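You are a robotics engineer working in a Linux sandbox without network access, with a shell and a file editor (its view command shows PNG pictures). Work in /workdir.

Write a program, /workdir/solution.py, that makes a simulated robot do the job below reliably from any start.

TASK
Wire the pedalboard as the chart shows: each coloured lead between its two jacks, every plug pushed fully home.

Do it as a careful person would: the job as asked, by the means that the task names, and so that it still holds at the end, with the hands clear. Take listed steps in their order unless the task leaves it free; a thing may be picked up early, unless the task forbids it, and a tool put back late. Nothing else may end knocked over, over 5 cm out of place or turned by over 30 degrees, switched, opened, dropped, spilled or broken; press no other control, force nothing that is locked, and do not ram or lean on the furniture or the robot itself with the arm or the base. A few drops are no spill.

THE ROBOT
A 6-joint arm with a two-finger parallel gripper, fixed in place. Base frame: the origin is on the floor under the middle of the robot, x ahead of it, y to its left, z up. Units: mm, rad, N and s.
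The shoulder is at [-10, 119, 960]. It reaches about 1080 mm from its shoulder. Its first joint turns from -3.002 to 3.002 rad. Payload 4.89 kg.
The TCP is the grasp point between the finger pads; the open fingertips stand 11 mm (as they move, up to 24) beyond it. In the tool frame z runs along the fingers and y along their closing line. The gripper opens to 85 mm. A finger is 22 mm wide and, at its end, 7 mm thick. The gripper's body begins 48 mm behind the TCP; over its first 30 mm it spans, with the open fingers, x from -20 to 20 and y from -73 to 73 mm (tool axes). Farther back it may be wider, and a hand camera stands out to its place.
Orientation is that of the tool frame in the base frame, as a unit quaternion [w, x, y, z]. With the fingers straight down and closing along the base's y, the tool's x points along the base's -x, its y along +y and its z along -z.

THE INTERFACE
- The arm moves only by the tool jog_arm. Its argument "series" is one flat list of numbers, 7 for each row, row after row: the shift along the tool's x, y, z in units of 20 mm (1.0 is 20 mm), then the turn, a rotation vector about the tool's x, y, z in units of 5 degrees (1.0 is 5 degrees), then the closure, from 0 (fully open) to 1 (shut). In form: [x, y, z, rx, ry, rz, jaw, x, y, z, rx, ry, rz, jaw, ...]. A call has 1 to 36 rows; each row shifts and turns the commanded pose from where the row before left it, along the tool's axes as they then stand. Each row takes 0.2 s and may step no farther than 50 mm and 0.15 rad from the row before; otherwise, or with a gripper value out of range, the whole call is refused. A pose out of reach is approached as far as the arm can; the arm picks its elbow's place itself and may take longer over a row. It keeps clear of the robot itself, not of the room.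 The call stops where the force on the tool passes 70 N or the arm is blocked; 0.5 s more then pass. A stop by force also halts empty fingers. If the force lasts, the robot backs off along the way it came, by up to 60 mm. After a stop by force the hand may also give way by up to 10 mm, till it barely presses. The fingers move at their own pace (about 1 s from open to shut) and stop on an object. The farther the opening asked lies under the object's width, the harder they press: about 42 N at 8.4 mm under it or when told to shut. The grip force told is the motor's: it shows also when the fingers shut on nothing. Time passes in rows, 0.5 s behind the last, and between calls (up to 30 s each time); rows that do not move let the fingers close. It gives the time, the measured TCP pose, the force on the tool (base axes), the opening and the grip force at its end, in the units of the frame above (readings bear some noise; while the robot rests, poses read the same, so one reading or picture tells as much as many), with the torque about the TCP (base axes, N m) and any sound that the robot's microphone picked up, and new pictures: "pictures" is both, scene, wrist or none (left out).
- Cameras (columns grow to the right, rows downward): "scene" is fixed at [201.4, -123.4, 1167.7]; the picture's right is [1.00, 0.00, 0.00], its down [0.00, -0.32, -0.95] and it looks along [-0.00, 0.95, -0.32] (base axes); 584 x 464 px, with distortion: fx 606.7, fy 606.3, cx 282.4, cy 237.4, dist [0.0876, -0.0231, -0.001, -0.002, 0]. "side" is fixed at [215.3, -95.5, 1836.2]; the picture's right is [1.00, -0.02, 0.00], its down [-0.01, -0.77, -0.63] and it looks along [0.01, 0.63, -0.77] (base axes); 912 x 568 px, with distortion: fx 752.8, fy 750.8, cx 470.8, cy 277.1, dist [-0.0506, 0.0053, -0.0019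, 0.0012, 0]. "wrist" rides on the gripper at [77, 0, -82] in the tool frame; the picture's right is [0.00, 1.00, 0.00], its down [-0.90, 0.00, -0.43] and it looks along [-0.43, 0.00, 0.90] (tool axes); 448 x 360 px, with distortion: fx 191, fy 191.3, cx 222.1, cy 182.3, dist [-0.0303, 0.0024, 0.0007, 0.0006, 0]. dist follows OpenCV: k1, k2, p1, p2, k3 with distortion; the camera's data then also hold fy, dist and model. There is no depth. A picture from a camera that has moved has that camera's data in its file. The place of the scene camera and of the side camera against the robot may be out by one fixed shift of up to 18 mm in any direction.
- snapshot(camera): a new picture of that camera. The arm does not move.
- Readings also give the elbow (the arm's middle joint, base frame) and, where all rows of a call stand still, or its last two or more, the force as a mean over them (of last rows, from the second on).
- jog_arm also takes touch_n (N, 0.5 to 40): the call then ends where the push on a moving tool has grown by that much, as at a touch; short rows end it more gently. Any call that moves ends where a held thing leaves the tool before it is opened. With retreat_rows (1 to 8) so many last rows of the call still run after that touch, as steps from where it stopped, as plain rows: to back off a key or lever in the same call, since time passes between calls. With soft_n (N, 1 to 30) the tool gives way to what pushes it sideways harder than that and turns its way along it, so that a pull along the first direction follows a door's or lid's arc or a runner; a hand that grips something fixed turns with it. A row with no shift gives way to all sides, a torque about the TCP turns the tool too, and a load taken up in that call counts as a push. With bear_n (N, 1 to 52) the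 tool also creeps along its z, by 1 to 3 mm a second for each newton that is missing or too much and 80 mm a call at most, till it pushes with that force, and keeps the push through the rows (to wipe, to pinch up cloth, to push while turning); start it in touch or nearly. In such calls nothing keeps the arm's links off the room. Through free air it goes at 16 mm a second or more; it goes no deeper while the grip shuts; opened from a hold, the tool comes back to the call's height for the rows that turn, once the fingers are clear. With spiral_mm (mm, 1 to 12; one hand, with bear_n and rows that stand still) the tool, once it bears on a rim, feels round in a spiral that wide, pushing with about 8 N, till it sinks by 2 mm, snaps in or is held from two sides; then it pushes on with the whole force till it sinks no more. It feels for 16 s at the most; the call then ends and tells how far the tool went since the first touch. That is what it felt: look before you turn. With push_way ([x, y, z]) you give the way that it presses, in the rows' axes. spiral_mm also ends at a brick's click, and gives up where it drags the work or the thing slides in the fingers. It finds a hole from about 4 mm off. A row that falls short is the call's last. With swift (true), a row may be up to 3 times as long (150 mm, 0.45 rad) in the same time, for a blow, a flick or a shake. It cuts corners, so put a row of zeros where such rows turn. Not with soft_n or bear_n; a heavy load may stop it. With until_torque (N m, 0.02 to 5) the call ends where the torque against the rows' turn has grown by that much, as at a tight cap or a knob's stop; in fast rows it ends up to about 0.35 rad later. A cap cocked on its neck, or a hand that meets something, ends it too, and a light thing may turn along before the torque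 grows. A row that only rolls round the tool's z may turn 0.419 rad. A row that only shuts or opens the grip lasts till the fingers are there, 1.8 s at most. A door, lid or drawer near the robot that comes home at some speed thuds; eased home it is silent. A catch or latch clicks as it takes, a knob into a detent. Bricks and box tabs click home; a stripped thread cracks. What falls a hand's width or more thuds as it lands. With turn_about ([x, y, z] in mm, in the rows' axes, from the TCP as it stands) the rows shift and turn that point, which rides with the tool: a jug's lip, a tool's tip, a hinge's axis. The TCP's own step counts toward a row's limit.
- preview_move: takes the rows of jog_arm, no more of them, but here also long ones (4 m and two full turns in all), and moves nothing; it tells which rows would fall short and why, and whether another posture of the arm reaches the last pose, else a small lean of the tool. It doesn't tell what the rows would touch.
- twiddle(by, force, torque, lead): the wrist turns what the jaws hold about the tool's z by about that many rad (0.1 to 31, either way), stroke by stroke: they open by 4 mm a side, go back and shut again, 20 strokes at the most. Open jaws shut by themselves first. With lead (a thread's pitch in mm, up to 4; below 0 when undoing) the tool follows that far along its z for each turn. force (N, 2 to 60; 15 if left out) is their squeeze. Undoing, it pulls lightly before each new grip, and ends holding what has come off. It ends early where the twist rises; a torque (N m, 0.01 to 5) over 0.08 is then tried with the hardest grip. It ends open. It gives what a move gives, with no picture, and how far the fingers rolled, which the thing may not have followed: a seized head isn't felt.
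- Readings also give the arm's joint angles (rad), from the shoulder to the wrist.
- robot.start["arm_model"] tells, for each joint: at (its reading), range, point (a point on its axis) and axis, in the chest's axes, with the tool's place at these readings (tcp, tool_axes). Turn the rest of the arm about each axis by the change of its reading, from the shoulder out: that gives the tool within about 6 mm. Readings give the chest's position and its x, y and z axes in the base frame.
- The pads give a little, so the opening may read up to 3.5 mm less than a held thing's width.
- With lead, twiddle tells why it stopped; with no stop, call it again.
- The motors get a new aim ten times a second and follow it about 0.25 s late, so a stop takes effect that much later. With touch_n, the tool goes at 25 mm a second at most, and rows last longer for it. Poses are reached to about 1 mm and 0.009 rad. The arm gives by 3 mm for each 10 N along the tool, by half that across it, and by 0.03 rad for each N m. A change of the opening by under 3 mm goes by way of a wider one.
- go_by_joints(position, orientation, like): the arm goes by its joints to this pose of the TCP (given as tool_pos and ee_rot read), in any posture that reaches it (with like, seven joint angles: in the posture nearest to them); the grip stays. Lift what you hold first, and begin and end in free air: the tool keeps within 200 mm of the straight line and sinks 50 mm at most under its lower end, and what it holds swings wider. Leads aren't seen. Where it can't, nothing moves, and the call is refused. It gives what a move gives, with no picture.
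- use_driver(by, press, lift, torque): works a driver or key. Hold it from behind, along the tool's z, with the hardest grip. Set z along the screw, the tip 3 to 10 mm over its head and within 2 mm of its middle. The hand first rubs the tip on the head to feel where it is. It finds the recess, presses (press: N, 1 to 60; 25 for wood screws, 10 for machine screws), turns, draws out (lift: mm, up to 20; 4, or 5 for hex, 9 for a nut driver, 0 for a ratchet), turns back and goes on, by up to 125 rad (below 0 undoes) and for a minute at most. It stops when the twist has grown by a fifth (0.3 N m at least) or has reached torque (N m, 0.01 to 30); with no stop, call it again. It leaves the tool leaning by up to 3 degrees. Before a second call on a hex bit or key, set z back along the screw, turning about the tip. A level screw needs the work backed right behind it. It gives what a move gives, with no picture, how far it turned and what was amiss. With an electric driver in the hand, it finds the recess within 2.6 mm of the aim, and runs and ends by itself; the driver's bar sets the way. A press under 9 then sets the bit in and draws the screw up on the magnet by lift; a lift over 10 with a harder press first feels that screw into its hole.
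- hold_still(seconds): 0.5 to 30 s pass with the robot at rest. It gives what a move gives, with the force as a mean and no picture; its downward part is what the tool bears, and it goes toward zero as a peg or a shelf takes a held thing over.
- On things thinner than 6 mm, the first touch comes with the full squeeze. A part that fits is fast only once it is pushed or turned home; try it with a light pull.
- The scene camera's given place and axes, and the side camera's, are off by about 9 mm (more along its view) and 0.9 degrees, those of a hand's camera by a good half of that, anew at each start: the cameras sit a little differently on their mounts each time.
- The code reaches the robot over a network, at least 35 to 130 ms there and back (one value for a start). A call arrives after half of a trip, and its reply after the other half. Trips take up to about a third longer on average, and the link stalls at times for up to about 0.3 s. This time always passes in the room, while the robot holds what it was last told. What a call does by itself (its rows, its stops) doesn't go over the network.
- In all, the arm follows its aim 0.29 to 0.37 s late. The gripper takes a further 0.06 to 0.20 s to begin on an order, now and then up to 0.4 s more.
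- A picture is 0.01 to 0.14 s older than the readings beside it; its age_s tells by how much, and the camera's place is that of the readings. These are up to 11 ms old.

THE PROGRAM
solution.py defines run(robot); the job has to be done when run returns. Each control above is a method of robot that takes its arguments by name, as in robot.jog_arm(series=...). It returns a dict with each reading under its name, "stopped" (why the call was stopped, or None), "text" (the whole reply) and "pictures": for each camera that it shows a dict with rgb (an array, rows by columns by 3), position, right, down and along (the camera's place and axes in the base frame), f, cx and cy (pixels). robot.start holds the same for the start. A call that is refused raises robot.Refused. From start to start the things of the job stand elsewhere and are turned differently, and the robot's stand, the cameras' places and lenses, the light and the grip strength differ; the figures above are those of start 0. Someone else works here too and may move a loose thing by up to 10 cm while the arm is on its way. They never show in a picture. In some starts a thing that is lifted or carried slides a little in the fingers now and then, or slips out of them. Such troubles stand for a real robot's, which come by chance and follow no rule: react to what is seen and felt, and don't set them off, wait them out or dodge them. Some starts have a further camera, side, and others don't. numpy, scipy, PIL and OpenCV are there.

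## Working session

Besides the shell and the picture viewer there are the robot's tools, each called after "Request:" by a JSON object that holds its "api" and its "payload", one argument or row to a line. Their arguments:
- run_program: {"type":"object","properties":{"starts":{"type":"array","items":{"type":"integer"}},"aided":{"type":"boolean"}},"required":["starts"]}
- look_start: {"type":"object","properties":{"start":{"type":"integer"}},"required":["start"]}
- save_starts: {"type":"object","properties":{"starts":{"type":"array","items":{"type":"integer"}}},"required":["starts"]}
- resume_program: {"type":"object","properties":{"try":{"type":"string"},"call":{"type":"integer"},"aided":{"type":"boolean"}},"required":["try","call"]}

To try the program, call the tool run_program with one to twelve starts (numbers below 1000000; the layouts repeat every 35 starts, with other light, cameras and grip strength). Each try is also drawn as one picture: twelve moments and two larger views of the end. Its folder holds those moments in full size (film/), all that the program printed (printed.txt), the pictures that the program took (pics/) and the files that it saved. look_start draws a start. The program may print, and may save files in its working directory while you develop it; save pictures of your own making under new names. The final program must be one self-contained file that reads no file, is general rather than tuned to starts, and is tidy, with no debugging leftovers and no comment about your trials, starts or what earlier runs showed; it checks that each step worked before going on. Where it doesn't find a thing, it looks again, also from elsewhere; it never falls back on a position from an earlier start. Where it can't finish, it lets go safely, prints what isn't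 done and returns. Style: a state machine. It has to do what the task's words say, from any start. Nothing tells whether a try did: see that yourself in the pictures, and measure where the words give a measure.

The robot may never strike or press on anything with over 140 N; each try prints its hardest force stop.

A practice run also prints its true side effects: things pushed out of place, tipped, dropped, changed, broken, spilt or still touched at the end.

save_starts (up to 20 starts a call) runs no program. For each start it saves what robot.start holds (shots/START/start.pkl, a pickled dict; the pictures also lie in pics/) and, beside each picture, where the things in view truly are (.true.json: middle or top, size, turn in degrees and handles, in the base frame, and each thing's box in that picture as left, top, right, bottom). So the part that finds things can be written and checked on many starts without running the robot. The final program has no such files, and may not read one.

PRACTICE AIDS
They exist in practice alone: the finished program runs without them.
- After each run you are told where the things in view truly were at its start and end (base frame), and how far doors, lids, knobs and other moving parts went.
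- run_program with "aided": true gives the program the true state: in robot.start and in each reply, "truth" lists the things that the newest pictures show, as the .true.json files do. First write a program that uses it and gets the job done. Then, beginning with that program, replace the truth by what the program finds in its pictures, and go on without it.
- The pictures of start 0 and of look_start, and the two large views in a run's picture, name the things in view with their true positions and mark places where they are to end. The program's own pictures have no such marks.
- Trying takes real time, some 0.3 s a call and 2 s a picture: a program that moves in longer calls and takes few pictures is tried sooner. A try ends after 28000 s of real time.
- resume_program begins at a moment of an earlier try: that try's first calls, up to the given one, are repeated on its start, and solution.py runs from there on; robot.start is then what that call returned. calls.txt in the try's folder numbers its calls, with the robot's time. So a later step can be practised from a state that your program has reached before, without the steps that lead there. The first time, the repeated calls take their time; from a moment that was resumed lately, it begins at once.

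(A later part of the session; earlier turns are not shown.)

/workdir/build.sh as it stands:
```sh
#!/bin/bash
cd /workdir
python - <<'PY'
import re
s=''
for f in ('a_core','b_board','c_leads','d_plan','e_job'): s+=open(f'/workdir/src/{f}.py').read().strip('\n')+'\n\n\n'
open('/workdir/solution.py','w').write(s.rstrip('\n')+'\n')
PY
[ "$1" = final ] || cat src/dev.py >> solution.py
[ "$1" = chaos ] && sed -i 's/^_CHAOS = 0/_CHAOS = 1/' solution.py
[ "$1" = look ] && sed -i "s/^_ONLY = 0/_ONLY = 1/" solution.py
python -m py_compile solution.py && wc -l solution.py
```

View /workdir/v/a.png

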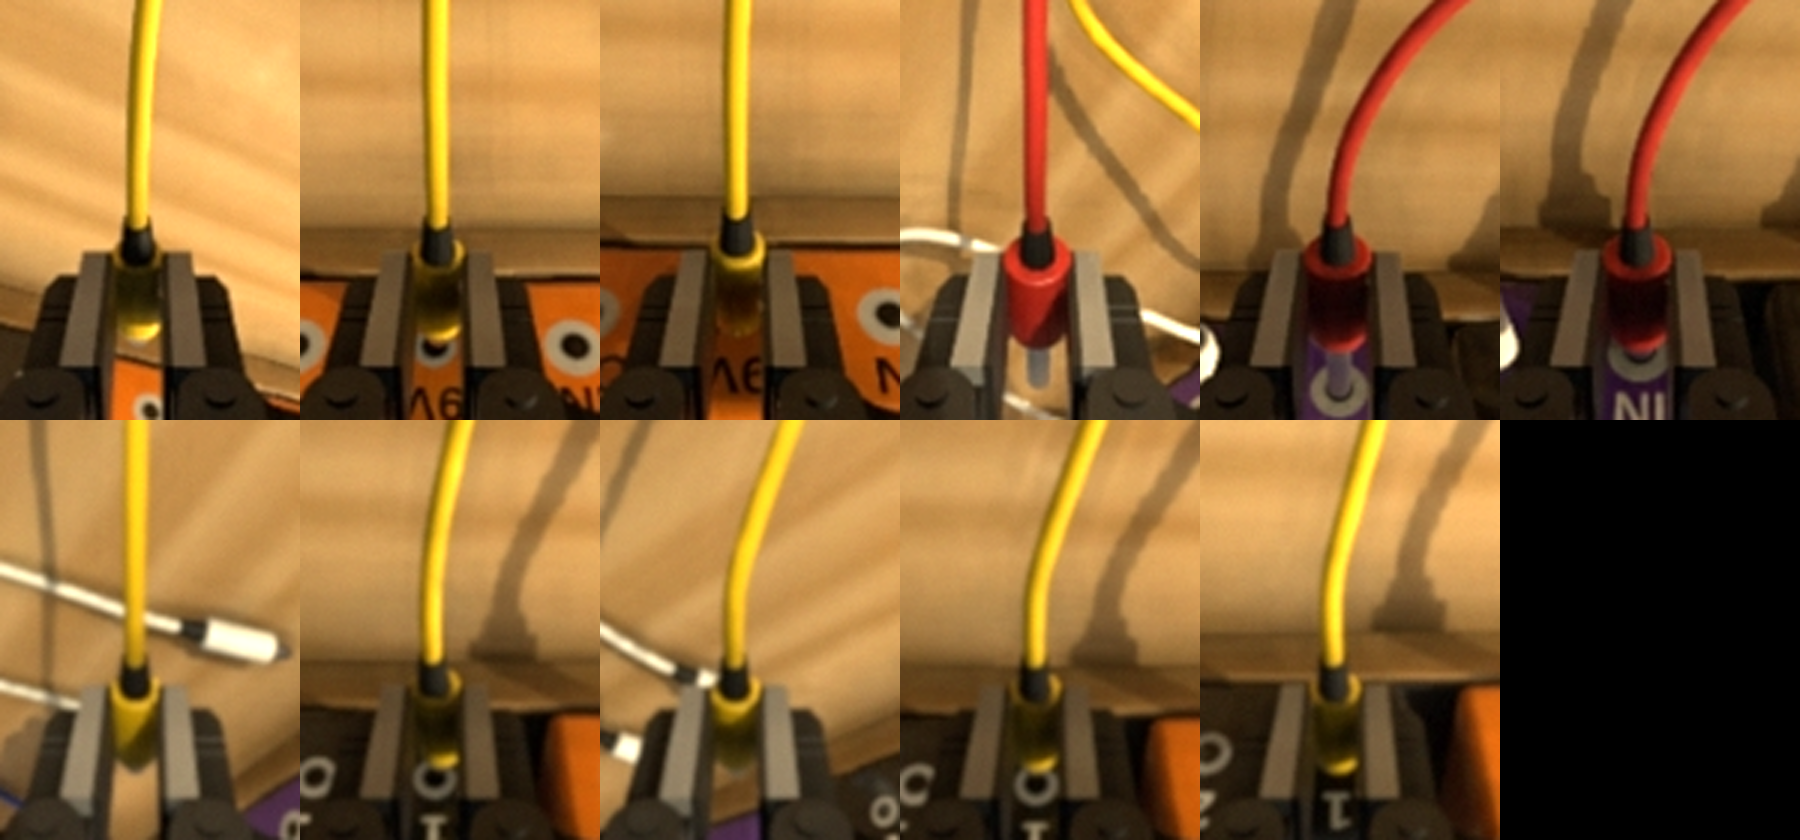

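```bash
cd /workdir && ./build.sh final && awk 'length>120' solution.py | wc -l && grep -nE "open\(|pickle|truth|_CHAOS|time\.|print\(" solution.py; python -m pyflakes solution.py 2>&1 | head; python - <<'PY'
import ast,re
src=open('/workdir/solution.py').read()
t=ast.parse(src)
names=[n.name for n in ast.walk(t) if isinstance(n,(ast.FunctionDef,ast.ClassDef))]
names+=[x.id for n in t.body if isinstance(n,ast.Assign) for x in n.targets if isinstance(x,ast.Name)]
print('used once only:',[n for n in names if len(re.findall(r'\b'+n+r'\b',src))<2])
PY
tail -5 solution.py; md5sum solution.py
```

```text
1296 solution.py
0
953:                print(f"A call was refused in state {state.name}: {refusal}")
968:        print("The pedalboard was not found.")
1011:        print("The jacks could not be measured.")
1286:        print("Not done: " + ", ".join(undone) if undone else "All leads are wired and pushed home.")
python3.13: No module named pyflakes
used once only: ['locate', 'survey', 'choose', 'approach', 'lift', 'carry', 'enter', 'press', 'put_back', 'park']
        return State.DONE


def run(robot):
    Job(robot).run()
3d88dd47fa14d914fcb73d6628385628  solution.py
```

Request:
{"api": "run_program", "payload": {
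  "starts": [350,351,352,355,357,372,373,374,375,376,377,378],
  "aided": false
}}

```text
start 350: the program ran to its end; ended at 642 s after 433 calls; force stops 0; side effects: none; picture: runs/024_start350/film.png
truly, at the start (base frame, mm): red patch lead middle [125.0, 492.0, 743.0]; red plug middle [48.0, 561.0, 747.0], turned 31.0 degrees; red plug middle [100.0, 592.0, 747.0], turned 31.0 degrees; blue patch lead middle [427.0, 811.0, 743.0]; blue plug middle [328.0, 842.0, 747.0], turned 55.0 degrees; blue plug middle [363.0, 892.0, 747.0], turned 55.0 degrees; yellow power lead middle [214.0, 639.0, 743.0]; yellow plug middle [131.0, 681.0, 745.0], turned 44.0 degrees; yellow plug middle [174.0, 723.0, 745.0], turned 44.0 degrees; white power lead middle [306.0, 762.0, 743.0]; white plug middle [217.0, 790.0, 745.0], turned 54.0 degrees; white plug middle [252.0, 838.0, 745.0], turned 54.0 degrees; brown mailer right inner wall middle [-74.0, 422.0, 741.0], turned to -0.0 degrees (shut 90.0, open 0.0)
truly, at the end (base frame, mm): red patch lead middle [156.0, 671.0, 772.0]; red plug middle [34.0, 675.0, 782.0], turned 45.0 degrees; red plug middle [154.0, 795.0, 782.0], turned 45.0 degrees; blue patch lead middle [298.0, 801.0, 768.0]; blue plug middle [205.0, 846.0, 782.0], turned 45.0 degrees; blue plug middle [254.0, 895.0, 782.0], turned 45.0 degrees; yellow power lead middle [108.0, 612.0, 769.0]; yellow plug middle [16.0, 642.0, 782.0], turned 45.0 degrees; yellow plug middle [79.0, 705.0, 782.0], turned 45.0 degrees; white power lead middle [215.0, 721.0, 765.0]; white plug middle [124.0, 750.0, 782.0], turned 46.0 degrees; white plug middle [187.0, 813.0, 782.0], turned 45.0 degrees; tuner box middle [-117.0, 542.0, 748.0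], turned 50.0 degrees; brown mailer right inner wall middle [-74.0, 422.0, 741.0], turned to -0.0 degrees (shut 90.0, open 0.0)
truly, parts that move: brown mailer right inner wall turns from 90 (shut) to 0 (open) degrees: -0 at the start, -0 to -0 on the way, -0 at the end; brown mailer right wall top turns from 90 (shut) to 0 (open) degrees: -0 at the start, -0 to -0 on the way, -0 at the end; brown mailer right outer wall turns from 90 (shut) to 0 (open) degrees: -0 at the start, -0 to -0 on the way, -0 at the end
All leads are wired and pushed home.

start 351: the program ran to its end; ended at 715 s after 481 calls; force stops 0; side effects: none; picture: runs/024_start351/film.png
truly, at the start (base frame, mm): red patch lead middle [366.0, 277.0, 743.0]; red plug middle [349.0, 379.0, 747.0], turned -7.0 degrees; red plug middle [408.0, 372.0, 747.0], turned -7.0 degrees; blue patch lead middle [688.0, 261.0, 743.0]; blue plug middle [685.0, 364.0, 747.0], turned -15.0 degrees; blue plug middle [743.0, 348.0, 747.0], turned -15.0 degrees; yellow power lead middle [521.0, 310.0, 743.0]; yellow plug middle [473.0, 390.0, 745.0], turned 12.0 degrees; yellow plug middle [531.0, 402.0, 745.0], turned 12.0 degrees; white power lead middle [647.0, 353.0, 743.0]; white plug middle [635.0, 441.0, 745.0], turned -4.0 degrees; white plug middle [694.0, 437.0, 745.0], turned -4.0 degrees
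truly, at the end (base frame, mm): red patch lead middle [485.0, 414.0, 772.0]; red plug middle [401.0, 503.0, 782.0], turned 0.0 degrees; red plug middle [571.0, 503.0, 782.0], turned 0.0 degrees; blue patch lead middle [678.0, 405.0, 768.0]; blue plug middle [643.0, 503.0, 782.0], turned 0.0 degrees; blue plug middle [712.0, 503.0, 782.0], turned 0.0 degrees; yellow power lead middle [410.0, 406.0, 768.0]; yellow plug middle [365.0, 493.0, 782.0], turned 0.0 degrees; yellow plug middle [454.0, 492.0, 782.0], turned 1.0 degrees; white power lead middle [554.0, 408.0, 767.0]; white plug middle [518.0, 492.0, 782.0], turned 0.0 degrees; white plug middle [607.0, 492.0, 782.0], turned 0.0 degrees; tuner box middle [200.0, 516.0, 748.0], turned 5.0 degrees; brown mailer right inner wall middle [146.0, 401.0, 741.0], turned to -0.0 degrees (shut 90.0, open 0.0)
truly, parts that move: brown mailer right inner wall turns from 90 (shut) to 0 (open) degrees: -0 at the start, -0 to -0 on the way, -0 at the end; brown mailer right wall top turns from 90 (shut) to 0 (open) degrees: -0 at the start, -0 to -0 on the way, -0 at the end; brown mailer right outer wall turns from 90 (shut) to 0 (open) degrees: -0 at the start, -0 to -0 on the way, -0 at the end
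All leads are wired and pushed home.

start 352: the program ran to its end; ended at 659 s after 445 calls; force stops 0; side effects: none; picture: runs/024_start352/film.png
truly, at the start (base frame, mm): red patch lead middle [357.0, 397.0, 743.0]; red plug middle [320.0, 493.0, 747.0], turned 4.0 degrees; red plug middle [380.0, 497.0, 747.0], turned 4.0 degrees; blue patch lead middle [769.0, 331.0, 743.0]; blue plug middle [694.0, 403.0, 747.0], turned 29.0 degrees; blue plug middle [747.0, 432.0, 747.0], turned 29.0 degrees; yellow power lead middle [478.0, 387.0, 743.0]; yellow plug middle [445.0, 474.0, 745.0], turned 2.0 degrees; yellow plug middle [505.0, 476.0, 745.0], turned 2.0 degrees; white power lead middle [631.0, 346.0, 743.0]; white plug middle [565.0, 412.0, 745.0], turned 26.0 degrees; white plug middle [619.0, 439.0, 745.0], turned 26.0 degrees
truly, at the end (base frame, mm): red patch lead middle [485.0, 464.0, 771.0]; red plug middle [401.0, 553.0, 782.0], turned 0.0 degrees; red plug middle [571.0, 553.0, 782.0], turned 1.0 degrees; blue patch lead middle [677.0, 456.0, 768.0]; blue plug middle [643.0, 553.0, 782.0], turned 0.0 degrees; blue plug middle [712.0, 553.0, 782.0], turned 0.0 degrees; yellow power lead middle [409.0, 457.0, 766.0]; yellow plug middle [365.0, 543.0, 782.0], turned 0.0 degrees; yellow plug middle [454.0, 543.0, 782.0], turned 0.0 degrees; white power lead middle [562.0, 458.0, 764.0]; white plug middle [518.0, 543.0, 782.0], turned 0.0 degrees; white plug middle [607.0, 543.0, 782.0], turned 1.0 degrees; tuner box middle [200.0, 566.0, 748.0], turned 5.0 degrees; brown mailer right inner wall middle [146.0, 451.0, 741.0], turned to -0.0 degrees (shut 90.0, open 0.0)
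truly, parts that move: brown mailer right inner wall turns from 90 (shut) to 0 (open) degrees: -0 at the start, -0 to -0 on the way, -0 at the end; brown mailer right wall top turns from 90 (shut) to 0 (open) degrees: -0 at the start, -0 to -0 on the way, -0 at the end; brown mailer right outer wall turns from 90 (shut) to 0 (open) degrees: -0 at the start, -0 to -0 on the way, -0 at the end
All leads are wired and pushed home.

start 355: the program ran to its end; ended at 750 s after 489 calls; force stops 0; side effects: none; picture: runs/024_start355/film.png
truly, at the start (base frame, mm): red patch lead middle [412.0, 457.0, 745.0]; red plug middle [350.0, 541.0, 747.0], turned 20.0 degrees; red plug middle [406.0, 559.0, 747.0], turned 19.0 degrees; blue patch lead middle [784.0, 413.0, 743.0]; blue plug middle [716.0, 492.0, 747.0], turned 24.0 degrees; blue plug middle [771.0, 515.0, 747.0], turned 24.0 degrees; yellow power lead middle [482.0, 445.0, 745.0]; yellow plug middle [470.0, 533.0, 745.0], turned -13.0 degrees; yellow plug middle [522.0, 531.0, 745.0], turned -7.0 degrees; white power lead middle [579.0, 413.0, 743.0]; white plug middle [586.0, 506.0, 745.0], turned -23.0 degrees; white plug middle [641.0, 483.0, 745.0], turned -23.0 degrees; brown mailer right inner wall middle [196.0, 551.0, 741.0], turned to -0.0 degrees (shut 90.0, open 0.0); tuner box middle [250.0, 666.0, 748.0], turned 5.0 degrees; brown mailer right wall top middle [160.0, 551.0, 741.0], turned to -0.0 degrees (shut 90.0, open 0.0)
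truly, at the end (base frame, mm): red patch lead middle [526.0, 571.0, 776.0]; red plug middle [451.0, 653.0, 782.0], turned 0.0 degrees; red plug middle [621.0, 653.0, 782.0], turned 0.0 degrees; blue patch lead middle [728.0, 556.0, 768.0]; blue plug middle [693.0, 653.0, 782.0], turned 0.0 degrees; blue plug middle [762.0, 653.0, 782.0], turned 0.0 degrees; yellow power lead middle [490.0, 567.0, 773.0]; yellow plug middle [416.0, 642.0, 782.0], turned 1.0 degrees; yellow plug middle [504.0, 642.0, 782.0], turned 0.0 degrees; white power lead middle [612.0, 558.0, 762.0]; white plug middle [568.0, 642.0, 782.0], turned 0.0 degrees; white plug middle [657.0, 642.0, 782.0], turned 0.0 degrees; tuner box middle [250.0, 666.0, 748.0], turned 5.0 degrees; brown mailer right inner wall middle [196.0, 551.0, 741.0], turned to -0.0 degrees (shut 90.0, open 0.0); brown mailer right wall top middle [160.0, 551.0, 741.0], turned to -0.0 degrees (shut 90.0, open 0.0)
truly, parts that move: brown mailer right inner wall turns from 90 (shut) to 0 (open) degrees: -0 at the start, -0 to -0 on the way, -0 at the end; brown mailer right wall top turns from 90 (shut) to 0 (open) degrees: -0 at the start, -0 to -0 on the way, -0 at the end; brown mailer right outer wall turns from 90 (shut) to 0 (open) degrees: -0 at the start, -0 to -0 on the way, -0 at the end
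All leads are wired and pushed home.

start 357: the program ran to its end; ended at 635 s after 422 calls; force stops 0; side effects: none; picture: runs/024_start357/film.png
truly, at the start (base frame, mm): red patch lead middle [344.0, 439.0, 743.0]; red plug middle [272.0, 514.0, 747.0], turned 26.0 degrees; red plug middle [326.0, 541.0, 747.0], turned 27.0 degrees; blue patch lead middle [694.0, 387.0, 743.0]; blue plug middle [702.0, 490.0, 747.0], turned -22.0 degrees; blue plug middle [758.0, 468.0, 747.0], turned -22.0 degrees; yellow power lead middle [516.0, 395.0, 743.0]; yellow plug middle [450.0, 465.0, 745.0], turned 29.0 degrees; yellow plug middle [506.0, 483.0, 746.0], turned 28.0 degrees; white power lead middle [570.0, 453.0, 744.0]; white plug middle [599.0, 541.0, 745.0], turned -33.0 degrees; white plug middle [626.0, 520.0, 745.0], turned -21.0 degrees
truly, at the end (base frame, mm): red patch lead middle [485.0, 514.0, 772.0]; red plug middle [401.0, 603.0, 782.0], turned 0.0 degrees; red plug middle [571.0, 603.0, 782.0], turned 0.0 degrees; blue patch lead middle [678.0, 506.0, 767.0]; blue plug middle [643.0, 603.0, 782.0], turned 0.0 degrees; blue plug middle [712.0, 603.0, 782.0], turned 0.0 degrees; yellow power lead middle [429.0, 512.0, 765.0]; yellow plug middle [365.0, 593.0, 782.0], turned 0.0 degrees; yellow plug middle [454.0, 593.0, 782.0], turned 0.0 degrees; white power lead middle [533.0, 517.0, 769.0]; white plug middle [518.0, 592.0, 782.0], turned 0.0 degrees; white plug middle [607.0, 592.0, 781.0], turned -1.0 degrees; tuner box middle [200.0, 616.0, 748.0], turned 5.0 degrees; brown mailer right inner wall middle [146.0, 501.0, 741.0], turned to -0.0 degrees (shut 90.0, open 0.0)
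truly, parts that move: brown mailer right inner wall turns from 90 (shut) to 0 (open) degrees: -0 at the start, -0 to -0 on the way, -0 at the end; brown mailer right wall top turns from 90 (shut) to 0 (open) degrees: -0 at the start, -0 to -0 on the way, -0 at the end; brown mailer right outer wall turns from 90 (shut) to 0 (open) degrees: -0 at the start, -0 to -0 on the way, -0 at the end; brown mailer right front ear turns from 90 (shut) to 0 (open) degrees: -0 at the start, -0 to -0 on the way, -0 at the end
All leads are wired and pushed home.

start 372: the program ran to its end; ended at 669 s after 437 calls; force stops 0; side effects: none; picture: runs/024_start372/film.png
truly, at the start (base frame, mm): red patch lead middle [161.0, 462.0, 743.0]; red plug middle [65.0, 502.0, 747.0], turned 51.0 degrees; red plug middle [103.0, 548.0, 747.0], turned 51.0 degrees; blue patch lead middle [395.0, 794.0, 743.0]; blue plug middle [292.0, 791.0, 747.0], turned 75.0 degrees; blue plug middle [308.0, 849.0, 747.0], turned 75.0 degrees; yellow power lead middle [185.0, 583.0, 743.0]; yellow plug middle [108.0, 635.0, 745.0], turned 37.0 degrees; yellow plug middle [155.0, 671.0, 745.0], turned 37.0 degrees; white power lead middle [308.0, 668.0, 743.0]; white plug middle [215.0, 675.0, 745.0], turned 67.0 degrees; white plug middle [238.0, 731.0, 745.0], turned 67.0 degrees
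truly, at the end (base frame, mm): red patch lead middle [121.0, 636.0, 771.0]; red plug middle [-1.0, 639.0, 782.0], turned 45.0 degrees; red plug middle [119.0, 759.0, 782.0], turned 45.0 degrees; blue patch lead middle [263.0, 766.0, 768.0]; blue plug middle [170.0, 810.0, 782.0], turned 45.0 degrees; blue plug middle [218.0, 859.0, 782.0], turned 45.0 degrees; yellow power lead middle [71.0, 577.0, 765.0]; yellow plug middle [-20.0, 607.0, 782.0], turned 45.0 degrees; yellow plug middle [43.0, 669.0, 782.0], turned 46.0 degrees; white power lead middle [180.0, 686.0, 765.0]; white plug middle [89.0, 715.0, 782.0], turned 45.0 degrees; white plug middle [151.0, 778.0, 782.0], turned 45.0 degrees; tuner box middle [-153.0, 506.0, 748.0], turned 50.0 degrees; brown mailer right inner wall middle [-109.0, 387.0, 741.0], turned to -0.0 degrees (shut 90.0, open 0.0)
truly, parts that move: brown mailer right inner wall turns from 90 (shut) to 0 (open) degrees: -0 at the start, -0 to -0 on the way, -0 at the end; brown mailer right wall top turns from 90 (shut) to 0 (open) degrees: -0 at the start, -0 to -0 on the way, -0 at the end; brown mailer right lid wing turns from 90 (shut) to 0 (open) degrees: 0 at the start, 0 to 0 on the way, 0 at the end; brown mailer right outer wall turns from 90 (shut) to 0 (open) degrees: -0 at the start, -0 to -0 on the way, -0 at the end
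All leads are wired and pushed home.

start 373: the program ran to its end; ended at 650 s after 451 calls; force stops 0; side effects: none; picture: runs/024_start373/film.png
truly, at the start (base frame, mm): red patch lead middle [132.0, 557.0, 743.0]; red plug middle [43.0, 611.0, 747.0], turned 42.0 degrees; red plug middle [88.0, 651.0, 747.0], turned 42.0 degrees; blue patch lead middle [393.0, 774.0, 743.0]; blue plug middle [322.0, 850.0, 747.0], turned 26.0 degrees; blue plug middle [376.0, 876.0, 747.0], turned 26.0 degrees; yellow power lead middle [205.0, 713.0, 743.0]; yellow plug middle [120.0, 747.0, 745.0], turned 52.0 degrees; yellow plug middle [157.0, 795.0, 745.0], turned 52.0 degrees; white power lead middle [301.0, 705.0, 743.0]; white plug middle [220.0, 752.0, 745.0], turned 41.0 degrees; white plug middle [265.0, 791.0, 745.0], turned 41.0 degrees; brown mailer right inner wall middle [-74.0, 493.0, 741.0], turned to -0.0 degrees (shut 90.0, open 0.0); brown mailer right front ear middle [-77.0, 371.0, 741.0], turned to -0.0 degrees (shut 90.0, open 0.0); brown mailer right wall top middle [-100.0, 467.0, 741.0], turned to -0.0 degrees (shut 90.0, open 0.0); brown mailer right outer wall middle [-126.0, 441.0, 741.0], turned to -0.0 degrees (shut 90.0, open 0.0)
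truly, at the end (base frame, mm): red patch lead middle [156.0, 742.0, 772.0]; red plug middle [34.0, 745.0, 782.0], turned 45.0 degrees; red plug middle [154.0, 865.0, 782.0], turned 45.0 degrees; blue patch lead middle [298.0, 872.0, 767.0]; blue plug middle [205.0, 916.0, 782.0], turned 45.0 degrees; blue plug middle [254.0, 965.0, 782.0], turned 45.0 degrees; yellow power lead middle [105.0, 680.0, 769.0]; yellow plug middle [16.0, 713.0, 782.0], turned 45.0 degrees; yellow plug middle [79.0, 775.0, 782.0], turned 45.0 degrees; white power lead middle [215.0, 791.0, 764.0]; white plug middle [124.0, 821.0, 782.0], turned 45.0 degrees; white plug middle [187.0, 883.0, 781.0], turned 46.0 degrees; tuner box middle [-117.0, 612.0, 748.0], turned 50.0 degrees; brown mailer right inner wall middle [-74.0, 493.0, 741.0], turned to -0.0 degrees (shut 90.0, open 0.0); brown mailer right wall top middle [-100.0, 467.0, 741.0], turned to -0.0 degrees (shut 90.0, open 0.0)
truly, parts that move: brown mailer right inner wall turns from 90 (shut) to 0 (open) degrees: -0 at the start, -0 to -0 on the way, -0 at the end; brown mailer right front ear turns from 90 (shut) to 0 (open) degrees: -0 at the start, -0 to -0 on the way, -0 at the end; brown mailer right wall top turns from 90 (shut) to 0 (open) degrees: -0 at the start, -0 to -0 on the way, -0 at the end; brown mailer right outer wall turns from 90 (shut) to 0 (open) degrees: -0 at the start, -0 to -0 on the way, -0 at the end
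All leads are wired and pushed home.

start 374: the program ran to its end; ended at 678 s after 449 calls; force stops 0; side effects: none; picture: runs/024_start374/film.png
truly, at the start (base frame, mm): red patch lead middle [382.0, 420.0, 743.0]; red plug middle [383.0, 524.0, 747.0], turned -18.0 degrees; red plug middle [440.0, 506.0, 747.0], turned -18.0 degrees; blue patch lead middle [879.0, 445.0, 743.0]; blue plug middle [841.0, 542.0, 747.0], turned 4.0 degrees; blue plug middle [901.0, 546.0, 747.0], turned 4.0 degrees; yellow power lead middle [575.0, 396.0, 743.0]; yellow plug middle [539.0, 482.0, 745.0], turned 4.0 degrees; yellow plug middle [599.0, 486.0, 745.0], turned 4.0 degrees; white power lead middle [735.0, 458.0, 743.0]; white plug middle [671.0, 526.0, 745.0], turned 25.0 degrees; white plug middle [725.0, 551.0, 745.0], turned 25.0 degrees; brown mailer right front ear middle [158.0, 417.0, 741.0], turned to -0.0 degrees (shut 90.0, open 0.0); brown mailer front wall middle [50.0, 416.0, 741.0], turned to 0.0 degrees (shut 90.0, open 0.0); brown mailer middle [50.0, 501.0, 741.0], turned 0.0 degrees; brown mailer right outer wall middle [173.0, 501.0, 741.0], turned to -0.0 degrees (shut 90.0, open 0.0)
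truly, at the end (base frame, mm): red patch lead middle [585.0, 514.0, 772.0]; red plug middle [501.0, 603.0, 782.0], turned 0.0 degrees; red plug middle [671.0, 603.0, 782.0], turned 0.0 degrees; blue patch lead middle [778.0, 506.0, 768.0]; blue plug middle [743.0, 603.0, 782.0], turned 0.0 degrees; blue plug middle [812.0, 603.0, 782.0], turned 1.0 degrees; yellow power lead middle [509.0, 507.0, 768.0]; yellow plug middle [465.0, 593.0, 782.0], turned 0.0 degrees; yellow plug middle [554.0, 593.0, 782.0], turned 0.0 degrees; white power lead middle [662.0, 507.0, 765.0]; white plug middle [618.0, 593.0, 782.0], turned 0.0 degrees; white plug middle [707.0, 593.0, 781.0], turned 1.0 degrees; tuner box middle [300.0, 616.0, 748.0], turned 5.0 degrees; brown mailer right inner wall middle [246.0, 501.0, 741.0], turned to -0.0 degrees (shut 90.0, open 0.0); wiring chart middle [550.0, 860.0, 873.0], turned 0.0 degrees
truly, parts that move: brown mailer right front ear turns from 90 (shut) to 0 (open) degrees: -0 at the start, -0 to -0 on the way, -0 at the end; brown mailer front wall turns from 90 (shut) to 0 (open) degrees: 0 at the start, 0 to 0 on the way, 0 at the end; brown mailer right outer wall turns from 90 (shut) to 0 (open) degrees: -0 at the start, -0 to -0 on the way, -0 at the end; brown mailer right inner wall turns from 90 (shut) to 0 (open) degrees: -0 at the start, -0 to -0 on the way, -0 at the end; brown mailer right wall top turns from 90 (shut) to 0 (open) degrees: -0 at the start, -0 to -0 on the way, -0 at the end
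All leads are wired and pushed home.

start 375: the program ran to its end; ended at 687 s after 442 calls; force stops 0; side effects: none; picture: runs/024_start375/film.png
truly, at the start (base frame, mm): red patch lead middle [18.0, 453.0, 743.0]; red plug middle [-42.0, 538.0, 747.0], turned 18.0 degrees; red plug middle [15.0, 556.0, 747.0], turned 18.0 degrees; blue patch lead middle [345.0, 798.0, 743.0]; blue plug middle [246.0, 830.0, 747.0], turned 55.0 degrees; blue plug middle [281.0, 879.0, 747.0], turned 55.0 degrees; yellow power lead middle [67.0, 588.0, 743.0]; yellow plug middle [-13.0, 636.0, 745.0], turned 41.0 degrees; yellow plug middle [32.0, 675.0, 745.0], turned 41.0 degrees; white power lead middle [229.0, 708.0, 743.0]; white plug middle [155.0, 766.0, 745.0], turned 33.0 degrees; white plug middle [206.0, 799.0, 745.0], turned 33.0 degrees; tuner box middle [-188.0, 542.0, 748.0], turned 50.0 degrees; plectrum tin middle [-259.0, 591.0, 748.0], turned 38.0 degrees; brown mailer right back ear middle [-267.0, 419.0, 741.0], turned to 0.0 degrees (shut 90.0, open 0.0); brown mailer right inner wall middle [-145.0, 422.0, 741.0], turned to -0.0 degrees (shut 90.0, open 0.0)
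truly, at the end (base frame, mm): red patch lead middle [85.0, 672.0, 771.0]; red plug middle [-37.0, 675.0, 782.0], turned 45.0 degrees; red plug middle [83.0, 795.0, 782.0], turned 45.0 degrees; blue patch lead middle [227.0, 802.0, 768.0]; blue plug middle [134.0, 846.0, 782.0], turned 45.0 degrees; blue plug middle [183.0, 895.0, 782.0], turned 45.0 degrees; yellow power lead middle [36.0, 612.0, 766.0]; yellow plug middle [-55.0, 642.0, 782.0], turned 45.0 degrees; yellow plug middle [8.0, 705.0, 782.0], turned 45.0 degrees; white power lead middle [145.0, 721.0, 765.0]; white plug middle [53.0, 750.0, 782.0], turned 45.0 degrees; white plug middle [116.0, 813.0, 782.0], turned 45.0 degrees; tuner box middle [-188.0, 542.0, 748.0], turned 50.0 degrees; brown mailer right inner wall middle [-145.0, 422.0, 741.0], turned to -0.0 degrees (shut 90.0, open 0.0)
truly, parts that move: brown mailer right back ear turns from 90 (shut) to 0 (open) degrees: 0 at the start, 0 to 0 on the way, 0 at the end; brown mailer right inner wall turns from 90 (shut) to 0 (open) degrees: -0 at the start, -0 to -0 on the way, -0 at the end; brown mailer right wall top turns from 90 (shut) to 0 (open) degrees: -0 at the start, -0 to -0 on the way, -0 at the end; brown mailer right outer wall turns from 90 (shut) to 0 (open) degrees: -0 at the start, -0 to -0 on the way, -0 at the end
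All leads are wired and pushed home.

start 376: the program ran to its end; ended at 696 s after 463 calls; force stops 0; side effects: none; picture: runs/024_start376/film.png
truly, at the start (base frame, mm): red patch lead middle [402.0, 405.0, 743.0]; red plug middle [360.0, 499.0, 747.0], turned 7.0 degrees; red plug middle [419.0, 506.0, 747.0], turned 7.0 degrees; blue patch lead middle [776.0, 375.0, 743.0]; blue plug middle [728.0, 467.0, 747.0], turned 10.0 degrees; blue plug middle [787.0, 478.0, 747.0], turned 11.0 degrees; yellow power lead middle [545.0, 353.0, 743.0]; yellow plug middle [481.0, 422.0, 745.0], turned 24.0 degrees; yellow plug middle [536.0, 446.0, 745.0], turned 24.0 degrees; white power lead middle [651.0, 398.0, 743.0]; white plug middle [591.0, 469.0, 745.0], turned 22.0 degrees; white plug middle [646.0, 492.0, 745.0], turned 22.0 degrees; brown mailer right inner wall middle [196.0, 451.0, 741.0], turned to -0.0 degrees (shut 90.0, open 0.0); tuner box middle [250.0, 566.0, 748.0], turned 5.0 degrees; brown mailer right wall top middle [160.0, 451.0, 741.0], turned to -0.0 degrees (shut 90.0, open 0.0); brown mailer right outer wall middle [123.0, 451.0, 741.0], turned to -0.0 degrees (shut 90.0, open 0.0)
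truly, at the end (base frame, mm): red patch lead middle [535.0, 464.0, 771.0]; red plug middle [451.0, 553.0, 782.0], turned 0.0 degrees; red plug middle [621.0, 553.0, 782.0], turned 0.0 degrees; blue patch lead middle [728.0, 456.0, 767.0]; blue plug middle [693.0, 553.0, 782.0], turned 0.0 degrees; blue plug middle [762.0, 553.0, 782.0], turned 0.0 degrees; yellow power lead middle [459.0, 457.0, 768.0]; yellow plug middle [415.0, 543.0, 782.0], turned 0.0 degrees; yellow plug middle [504.0, 542.0, 782.0], turned 0.0 degrees; white power lead middle [612.0, 457.0, 765.0]; white plug middle [568.0, 542.0, 782.0], turned 0.0 degrees; white plug middle [657.0, 542.0, 782.0], turned 1.0 degrees; tuner box middle [250.0, 566.0, 748.0], turned 5.0 degrees; brown mailer right inner wall middle [196.0, 451.0, 741.0], turned to -0.0 degrees (shut 90.0, open 0.0)
truly, parts that move: brown mailer right inner wall turns from 90 (shut) to 0 (open) degrees: -0 at the start, -0 to -0 on the way, -0 at the end; brown mailer right wall top turns from 90 (shut) to 0 (open) degrees: -0 at the start, -0 to -0 on the way, -0 at the end; brown mailer right outer wall turns from 90 (shut) to 0 (open) degrees: -0 at the start, -0 to -0 on the way, -0 at the end
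All leads are wired and pushed home.

start 377: the program ran to its end; ended at 690 s after 464 calls; force stops 0; side effects: none; picture: runs/024_start377/film.png
truly, at the start (base frame, mm): red patch lead middle [16.0, 549.0, 743.0]; red plug middle [-72.0, 603.0, 747.0], turned 41.0 degrees; red plug middle [-26.0, 643.0, 747.0], turned 41.0 degrees; blue patch lead middle [361.0, 888.0, 743.0]; blue plug middle [257.0, 897.0, 747.0], turned 68.0 degrees; blue plug middle [280.0, 953.0, 747.0], turned 68.0 degrees; yellow power lead middle [132.0, 643.0, 743.0]; yellow plug middle [52.0, 691.0, 745.0], turned 40.0 degrees; yellow plug middle [98.0, 730.0, 745.0], turned 41.0 degrees; white power lead middle [190.0, 780.0, 743.0]; white plug middle [106.0, 823.0, 745.0], turned 45.0 degrees; white plug middle [149.0, 865.0, 745.0], turned 45.0 degrees; brown mailer right inner wall middle [-145.0, 493.0, 741.0], turned to -0.0 degrees (shut 90.0, open 0.0)
truly, at the end (base frame, mm): red patch lead middle [85.0, 742.0, 771.0]; red plug middle [-37.0, 745.0, 782.0], turned 45.0 degrees; red plug middle [83.0, 865.0, 782.0], turned 45.0 degrees; blue patch lead middle [228.0, 872.0, 768.0]; blue plug middle [134.0, 916.0, 782.0], turned 45.0 degrees; blue plug middle [183.0, 965.0, 782.0], turned 45.0 degrees; yellow power lead middle [37.0, 683.0, 767.0]; yellow plug middle [-55.0, 713.0, 782.0], turned 45.0 degrees; yellow plug middle [8.0, 775.0, 782.0], turned 45.0 degrees; white power lead middle [144.0, 791.0, 765.0]; white plug middle [53.0, 821.0, 782.0], turned 45.0 degrees; white plug middle [116.0, 884.0, 782.0], turned 45.0 degrees; tuner box middle [-188.0, 612.0, 748.0], turned 50.0 degrees; brown mailer right inner wall middle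 [-145.0, 493.0, 741.0], turned to -0.0 degrees (shut 90.0, open 0.0)
truly, parts that move: brown mailer right inner wall turns from 90 (shut) to 0 (open) degrees: -0 at the start, -0 to -0 on the way, -0 at the end; brown mailer right wall top turns from 90 (shut) to 0 (open) degrees: -0 at the start, -0 to -0 on the way, -0 at the end; brown mailer right outer wall turns from 90 (shut) to 0 (open) degrees: -0 at the start, -0 to -0 on the way, -0 at the end
All leads are wired and pushed home.

start 378: the program ran to its end; ended at 681 s after 436 calls; force stops 0; side effects: none; picture: runs/024_start378/film.png
truly, at the start (base frame, mm): red patch lead middle [315.0, 438.0, 743.0]; red plug middle [316.0, 542.0, 747.0], turned -18.0 degrees; red plug middle [374.0, 524.0, 747.0], turned -18.0 degrees; blue patch lead middle [740.0, 412.0, 743.0]; blue plug middle [681.0, 497.0, 747.0], turned 18.0 degrees; blue plug middle [738.0, 515.0, 747.0], turned 18.0 degrees; yellow power lead middle [477.0, 441.0, 743.0]; yellow plug middle [458.0, 532.0, 745.0], turned -7.0 degrees; yellow plug middle [517.0, 525.0, 745.0], turned -6.0 degrees; white power lead middle [598.0, 421.0, 743.0]; white plug middle [562.0, 507.0, 745.0], turned 4.0 degrees; white plug middle [621.0, 512.0, 745.0], turned 5.0 degrees
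truly, at the end (base frame, mm): red patch lead middle [485.0, 565.0, 771.0]; red plug middle [401.0, 653.0, 782.0], turned 0.0 degrees; red plug middle [571.0, 653.0, 782.0], turned 1.0 degrees; blue patch lead middle [677.0, 556.0, 767.0]; blue plug middle [643.0, 653.0, 782.0], turned 0.0 degrees; blue plug middle [712.0, 653.0, 782.0], turned 0.0 degrees; yellow power lead middle [408.0, 558.0, 765.0]; yellow plug middle [365.0, 643.0, 782.0], turned 0.0 degrees; yellow plug middle [454.0, 643.0, 782.0], turned 1.0 degrees; white power lead middle [562.0, 557.0, 765.0]; white plug middle [518.0, 643.0, 782.0], turned 0.0 degrees; white plug middle [607.0, 643.0, 782.0], turned 0.0 degrees; tuner box middle [200.0, 666.0, 748.0], turned 5.0 degrees; brown mailer right inner wall middle [146.0, 551.0, 741.0], turned to -0.0 degrees (shut 90.0, open 0.0)
truly, parts that move: brown mailer right inner wall turns from 90 (shut) to 0 (open) degrees: -0 at the start, -0 to -0 on the way, -0 at the end; brown mailer right wall top turns from 90 (shut) to 0 (open) degrees: -0 at the start, -0 to -0 on the way, -0 at the end; brown mailer right outer wall turns from 90 (shut) to 0 (open) degrees: -0 at the start, -0 to -0 on the way, -0 at the end
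All leads are wired and pushed home.
```

View /workdir/runs/024_start355/film.png

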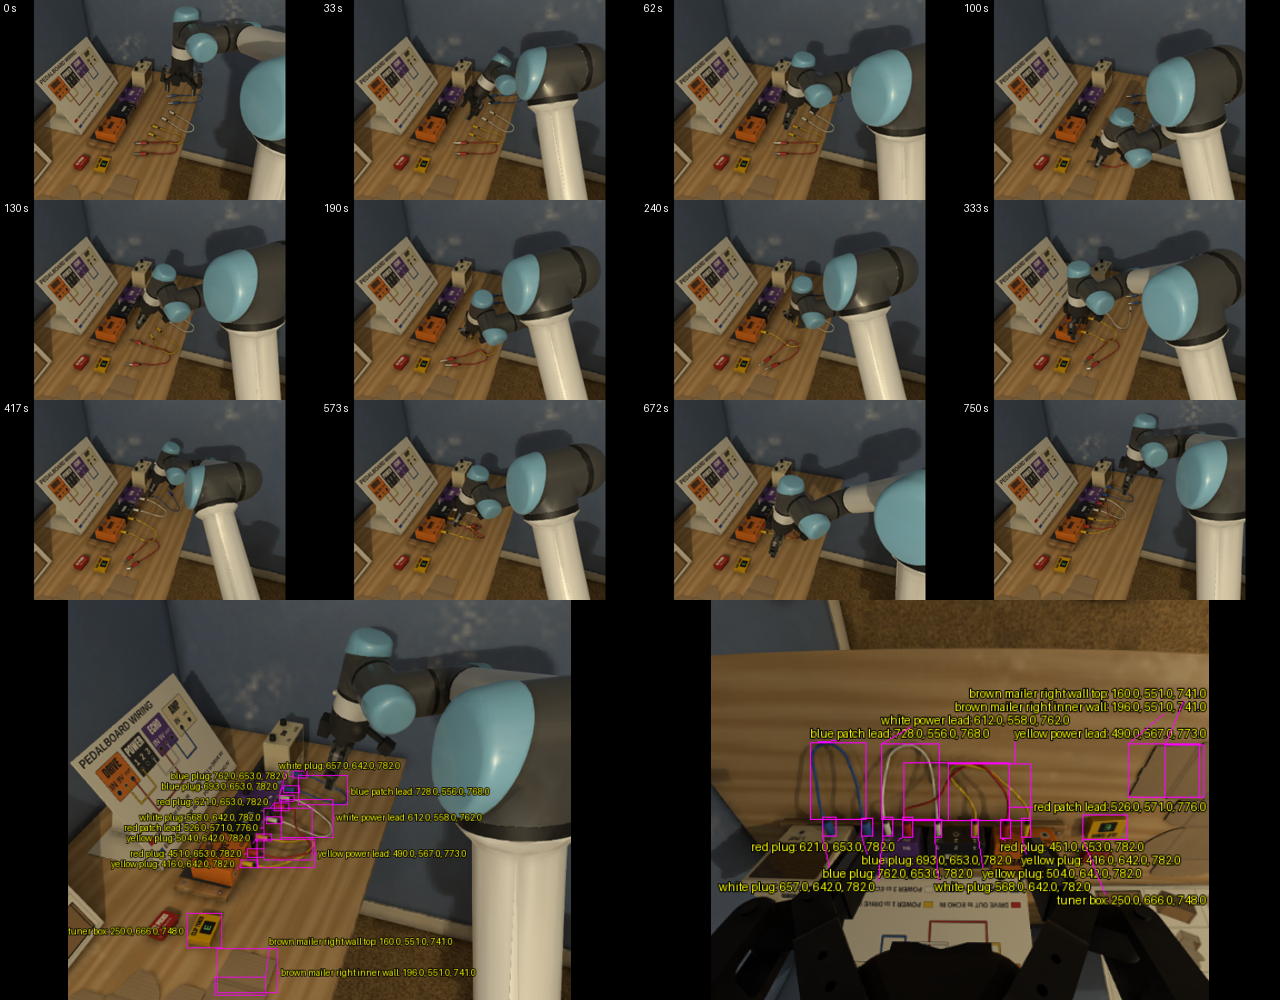

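```bash
cd /workdir && ls runs/024_start355 && sed -n '1,3p;48,66p' runs/024_start355/calls.txt | cut -c1-260; echo; for d in runs/024_*; do echo "$d snap=$(grep -c snap[^s] $d/calls.txt) thud=$(grep -ci thud $d/calls.txt) left=$(grep -ciE 'left the|slip|slid' $d/calls.txt) lines=$(wc -l < $d/calls.txt) $(cat $d/printed.txt)"; done; cmp solution.py runs/024_start355/solution.py && echo same
```

```text
calls.txt
film
film.png
pics
printed.txt
solution.py
1 0.1 s snapshot
2 6.1 s jog_arm
3 6.2 s snapshot
48 93.9 s jog_arm
49 95.5 s jog_arm
50 96.8 s jog_arm
51 100.2 s jog_arm
52 101.1 s jog_arm
53 102.7 s jog_arm
54 104.9 s jog_arm
55 106.4 s jog_arm
56 106.5 s snapshot
57 108.3 s jog_arm
58 108.3 s snapshot
59 110.1 s jog_arm
60 110.2 s snapshot
61 112.0 s jog_arm
62 112.0 s snapshot
63 113.8 s jog_arm
64 113.9 s snapshot
65 115.7 s jog_arm
66 115.7 s snapshot

runs/024_start350 snap=0 thud=0 left=0 lines=433 All leads are wired and pushed home.
runs/024_start351 snap=0 thud=0 left=0 lines=481 All leads are wired and pushed home.
runs/024_start352 snap=0 thud=0 left=0 lines=445 All leads are wired and pushed home.
runs/024_start355 snap=0 thud=0 left=0 lines=489 All leads are wired and pushed home.
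runs/024_start357 snap=0 thud=0 left=0 lines=422 All leads are wired and pushed home.
runs/024_start372 snap=0 thud=0 left=0 lines=437 All leads are wired and pushed home.
runs/024_start373 snap=0 thud=0 left=0 lines=451 All leads are wired and pushed home.
runs/024_start374 snap=0 thud=0 left=0 lines=449 All leads are wired and pushed home.
runs/024_start375 snap=0 thud=0 left=0 lines=442 All leads are wired and pushed home.
runs/024_start376 snap=0 thud=0 left=0 lines=463 All leads are wired and pushed home.
runs/024_start377 snap=0 thud=0 left=0 lines=464 All leads are wired and pushed home.
runs/024_start378 snap=0 thud=0 left=0 lines=436 All leads are wired and pushed home.
same
```

```bash
cd /workdir && python - <<'PY'
import glob,re
def segs(d):
    s=''.join('s' if 'snapshot' in l else 'j' for l in open(d+'/calls.txt'))
    return re.split(r'(?:js){8,9}(?!s)', s)
for d in ['runs/023_start331','runs/023_start333','runs/022_start143']+sorted(glob.glob('runs/024_*')):
    p=segs(d)
    mv=[x for x in p[1:-1] if len(x)>4]
    print(d[5:], len(mv), [x.count('j') for x in mv])
PY
./tr.sh 023_start331 | cut -c1-200 | tail -13; ls runs/024_start355/pics | head -4; ls runs/024_start355/pics | wc -l
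```

```text
023_start331 11 [14, 14, 19, 19, 18, 19, 18, 18, 14, 18, 19]
023_start333 12 [15, 15, 17, 56, 17, 16, 21, 17, 20, 14, 19, 22]
022_start143 14 [15, 14, 21, 22, 9, 9, 12, 17, 20, 16, 17, 13, 20, 19]
024_start350 11 [14, 14, 17, 17, 17, 20, 17, 18, 14, 18, 19]
024_start351 12 [15, 14, 18, 18, 14, 22, 17, 18, 20, 15, 23, 20]
024_start352 11 [15, 14, 19, 18, 20, 18, 20, 20, 14, 18, 21]
024_start355 12 [15, 15, 19, 18, 18, 17, 18, 16, 16, 33, 18, 19]
024_start357 10 [18, 20, 21, 24, 24, 17, 17, 14, 19, 19]
024_start372 11 [15, 14, 17, 17, 16, 20, 18, 18, 15, 19, 20]
024_start373 11 [17, 14, 18, 17, 22, 27, 18, 17, 13, 21, 19]
024_start374 11 [16, 16, 21, 22, 19, 17, 20, 16, 14, 19, 21]
024_start375 11 [15, 15, 18, 25, 18, 16, 18, 17, 15, 18, 19]
024_start376 11 [15, 14, 29, 21, 18, 20, 21, 20, 15, 19, 23]
024_start377 11 [15, 14, 19, 19, 23, 16, 16, 18, 14, 22, 22]
024_start378 11 [15, 14, 18, 18, 19, 18, 17, 17, 15, 18, 19]
== 023_start331
[39] S8+0 y(-52,-73,6,h-20,p0) y(5,-101,6,h-22,p0) w(75,-79,6,h-26,p0) w(129,-107,6,h-26,p0) b(204,-107,7,h-32,p0) b(255,-139,7,h-33,p0) r(-151,-113,7,h36,p0) r(-100,-81,7,h36,p0)  | r(-151,-113,7,h36
[72] S8+0 r(-246,-115,7,h16,p0) r(-118,-92,7,h-21,p0)  | r(-118,-92,7,h-21,p0) -> [-180 -75 -35] t20 o25 c0 | G14.4 [1.3 0 -0.4]
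[106] S8+0 r(-246,-113,7,h21,p0) r(-184,-86,7,h11,p0)  | y(-52,-73,6,h-20,p0) -> DRIVE 9V t20 o22 c0 | G10.9 [0.4 0 -0] | E5 P2 12.5 snap
[147] S7+1 y(6,-96,6,h-50,p0)  | y(6,-96,6,h-50,p0) -> POWER 1 t20 o22 c0 | G10.7 [0 0 -0.6] | E5 P2 11.9 snap
[188] S6+2   | w(75,-79,6,h-26,p0) -> POWER 3 t20 o22 c0 | G11.1 [0.2 0 -0.5] | E5 P2 10.3 snap
[228] S5+3 w(133,-103,6,h-49,p0)  | w(133,-103,6,h-49,p0) -> ECHO 9V t20 o22 c0 | G10.8 [0.5 0 1.3] | E4 P2 13 snap
[269] S4+4   | b(204,-107,7,h-32,p0) -> ECHO OUT t20 o25 c0 | G13.9 [-0.5 0 0.6] | E3 P2 30.6 snap
[309] S3+5 b(261,-134,7,h-64,p0)  | b(261,-134,7,h-64,p0) -> AMP IN t20 roll -10 o25 c2 | G14.1 [-0.3 0 -0.3] | E4 P2 30.1 snap
[349] S2+6   | r(-183,-87,7,h11,p0) -> [-0 -135 -35] t20 o25 c0 | G14.4 [-1.6 0 0.2]
[383] S2+6 r(-156,-165,7,h45,p0) r(0,-148,7,h-10,p0)  | r(-156,-165,7,h45,p0) -> DRIVE OUT t20 o25 c5 slide [11 11] | G14.2 [1.1 0 0.1] | E3 P2 29.9 snap
[423] S1+7 r(12,-135,7,h-65,p0)  | r(12,-135,7,h-65,p0) -> ECHO IN t20 o25 c6 slide [-27 -13] | G14.1 [-0.2 0 0.3] | E3 P2 30.7 snap
[464] S0+8   | park
000_scene.json
000_scene.png
000_side.json
000_side.png
286
```

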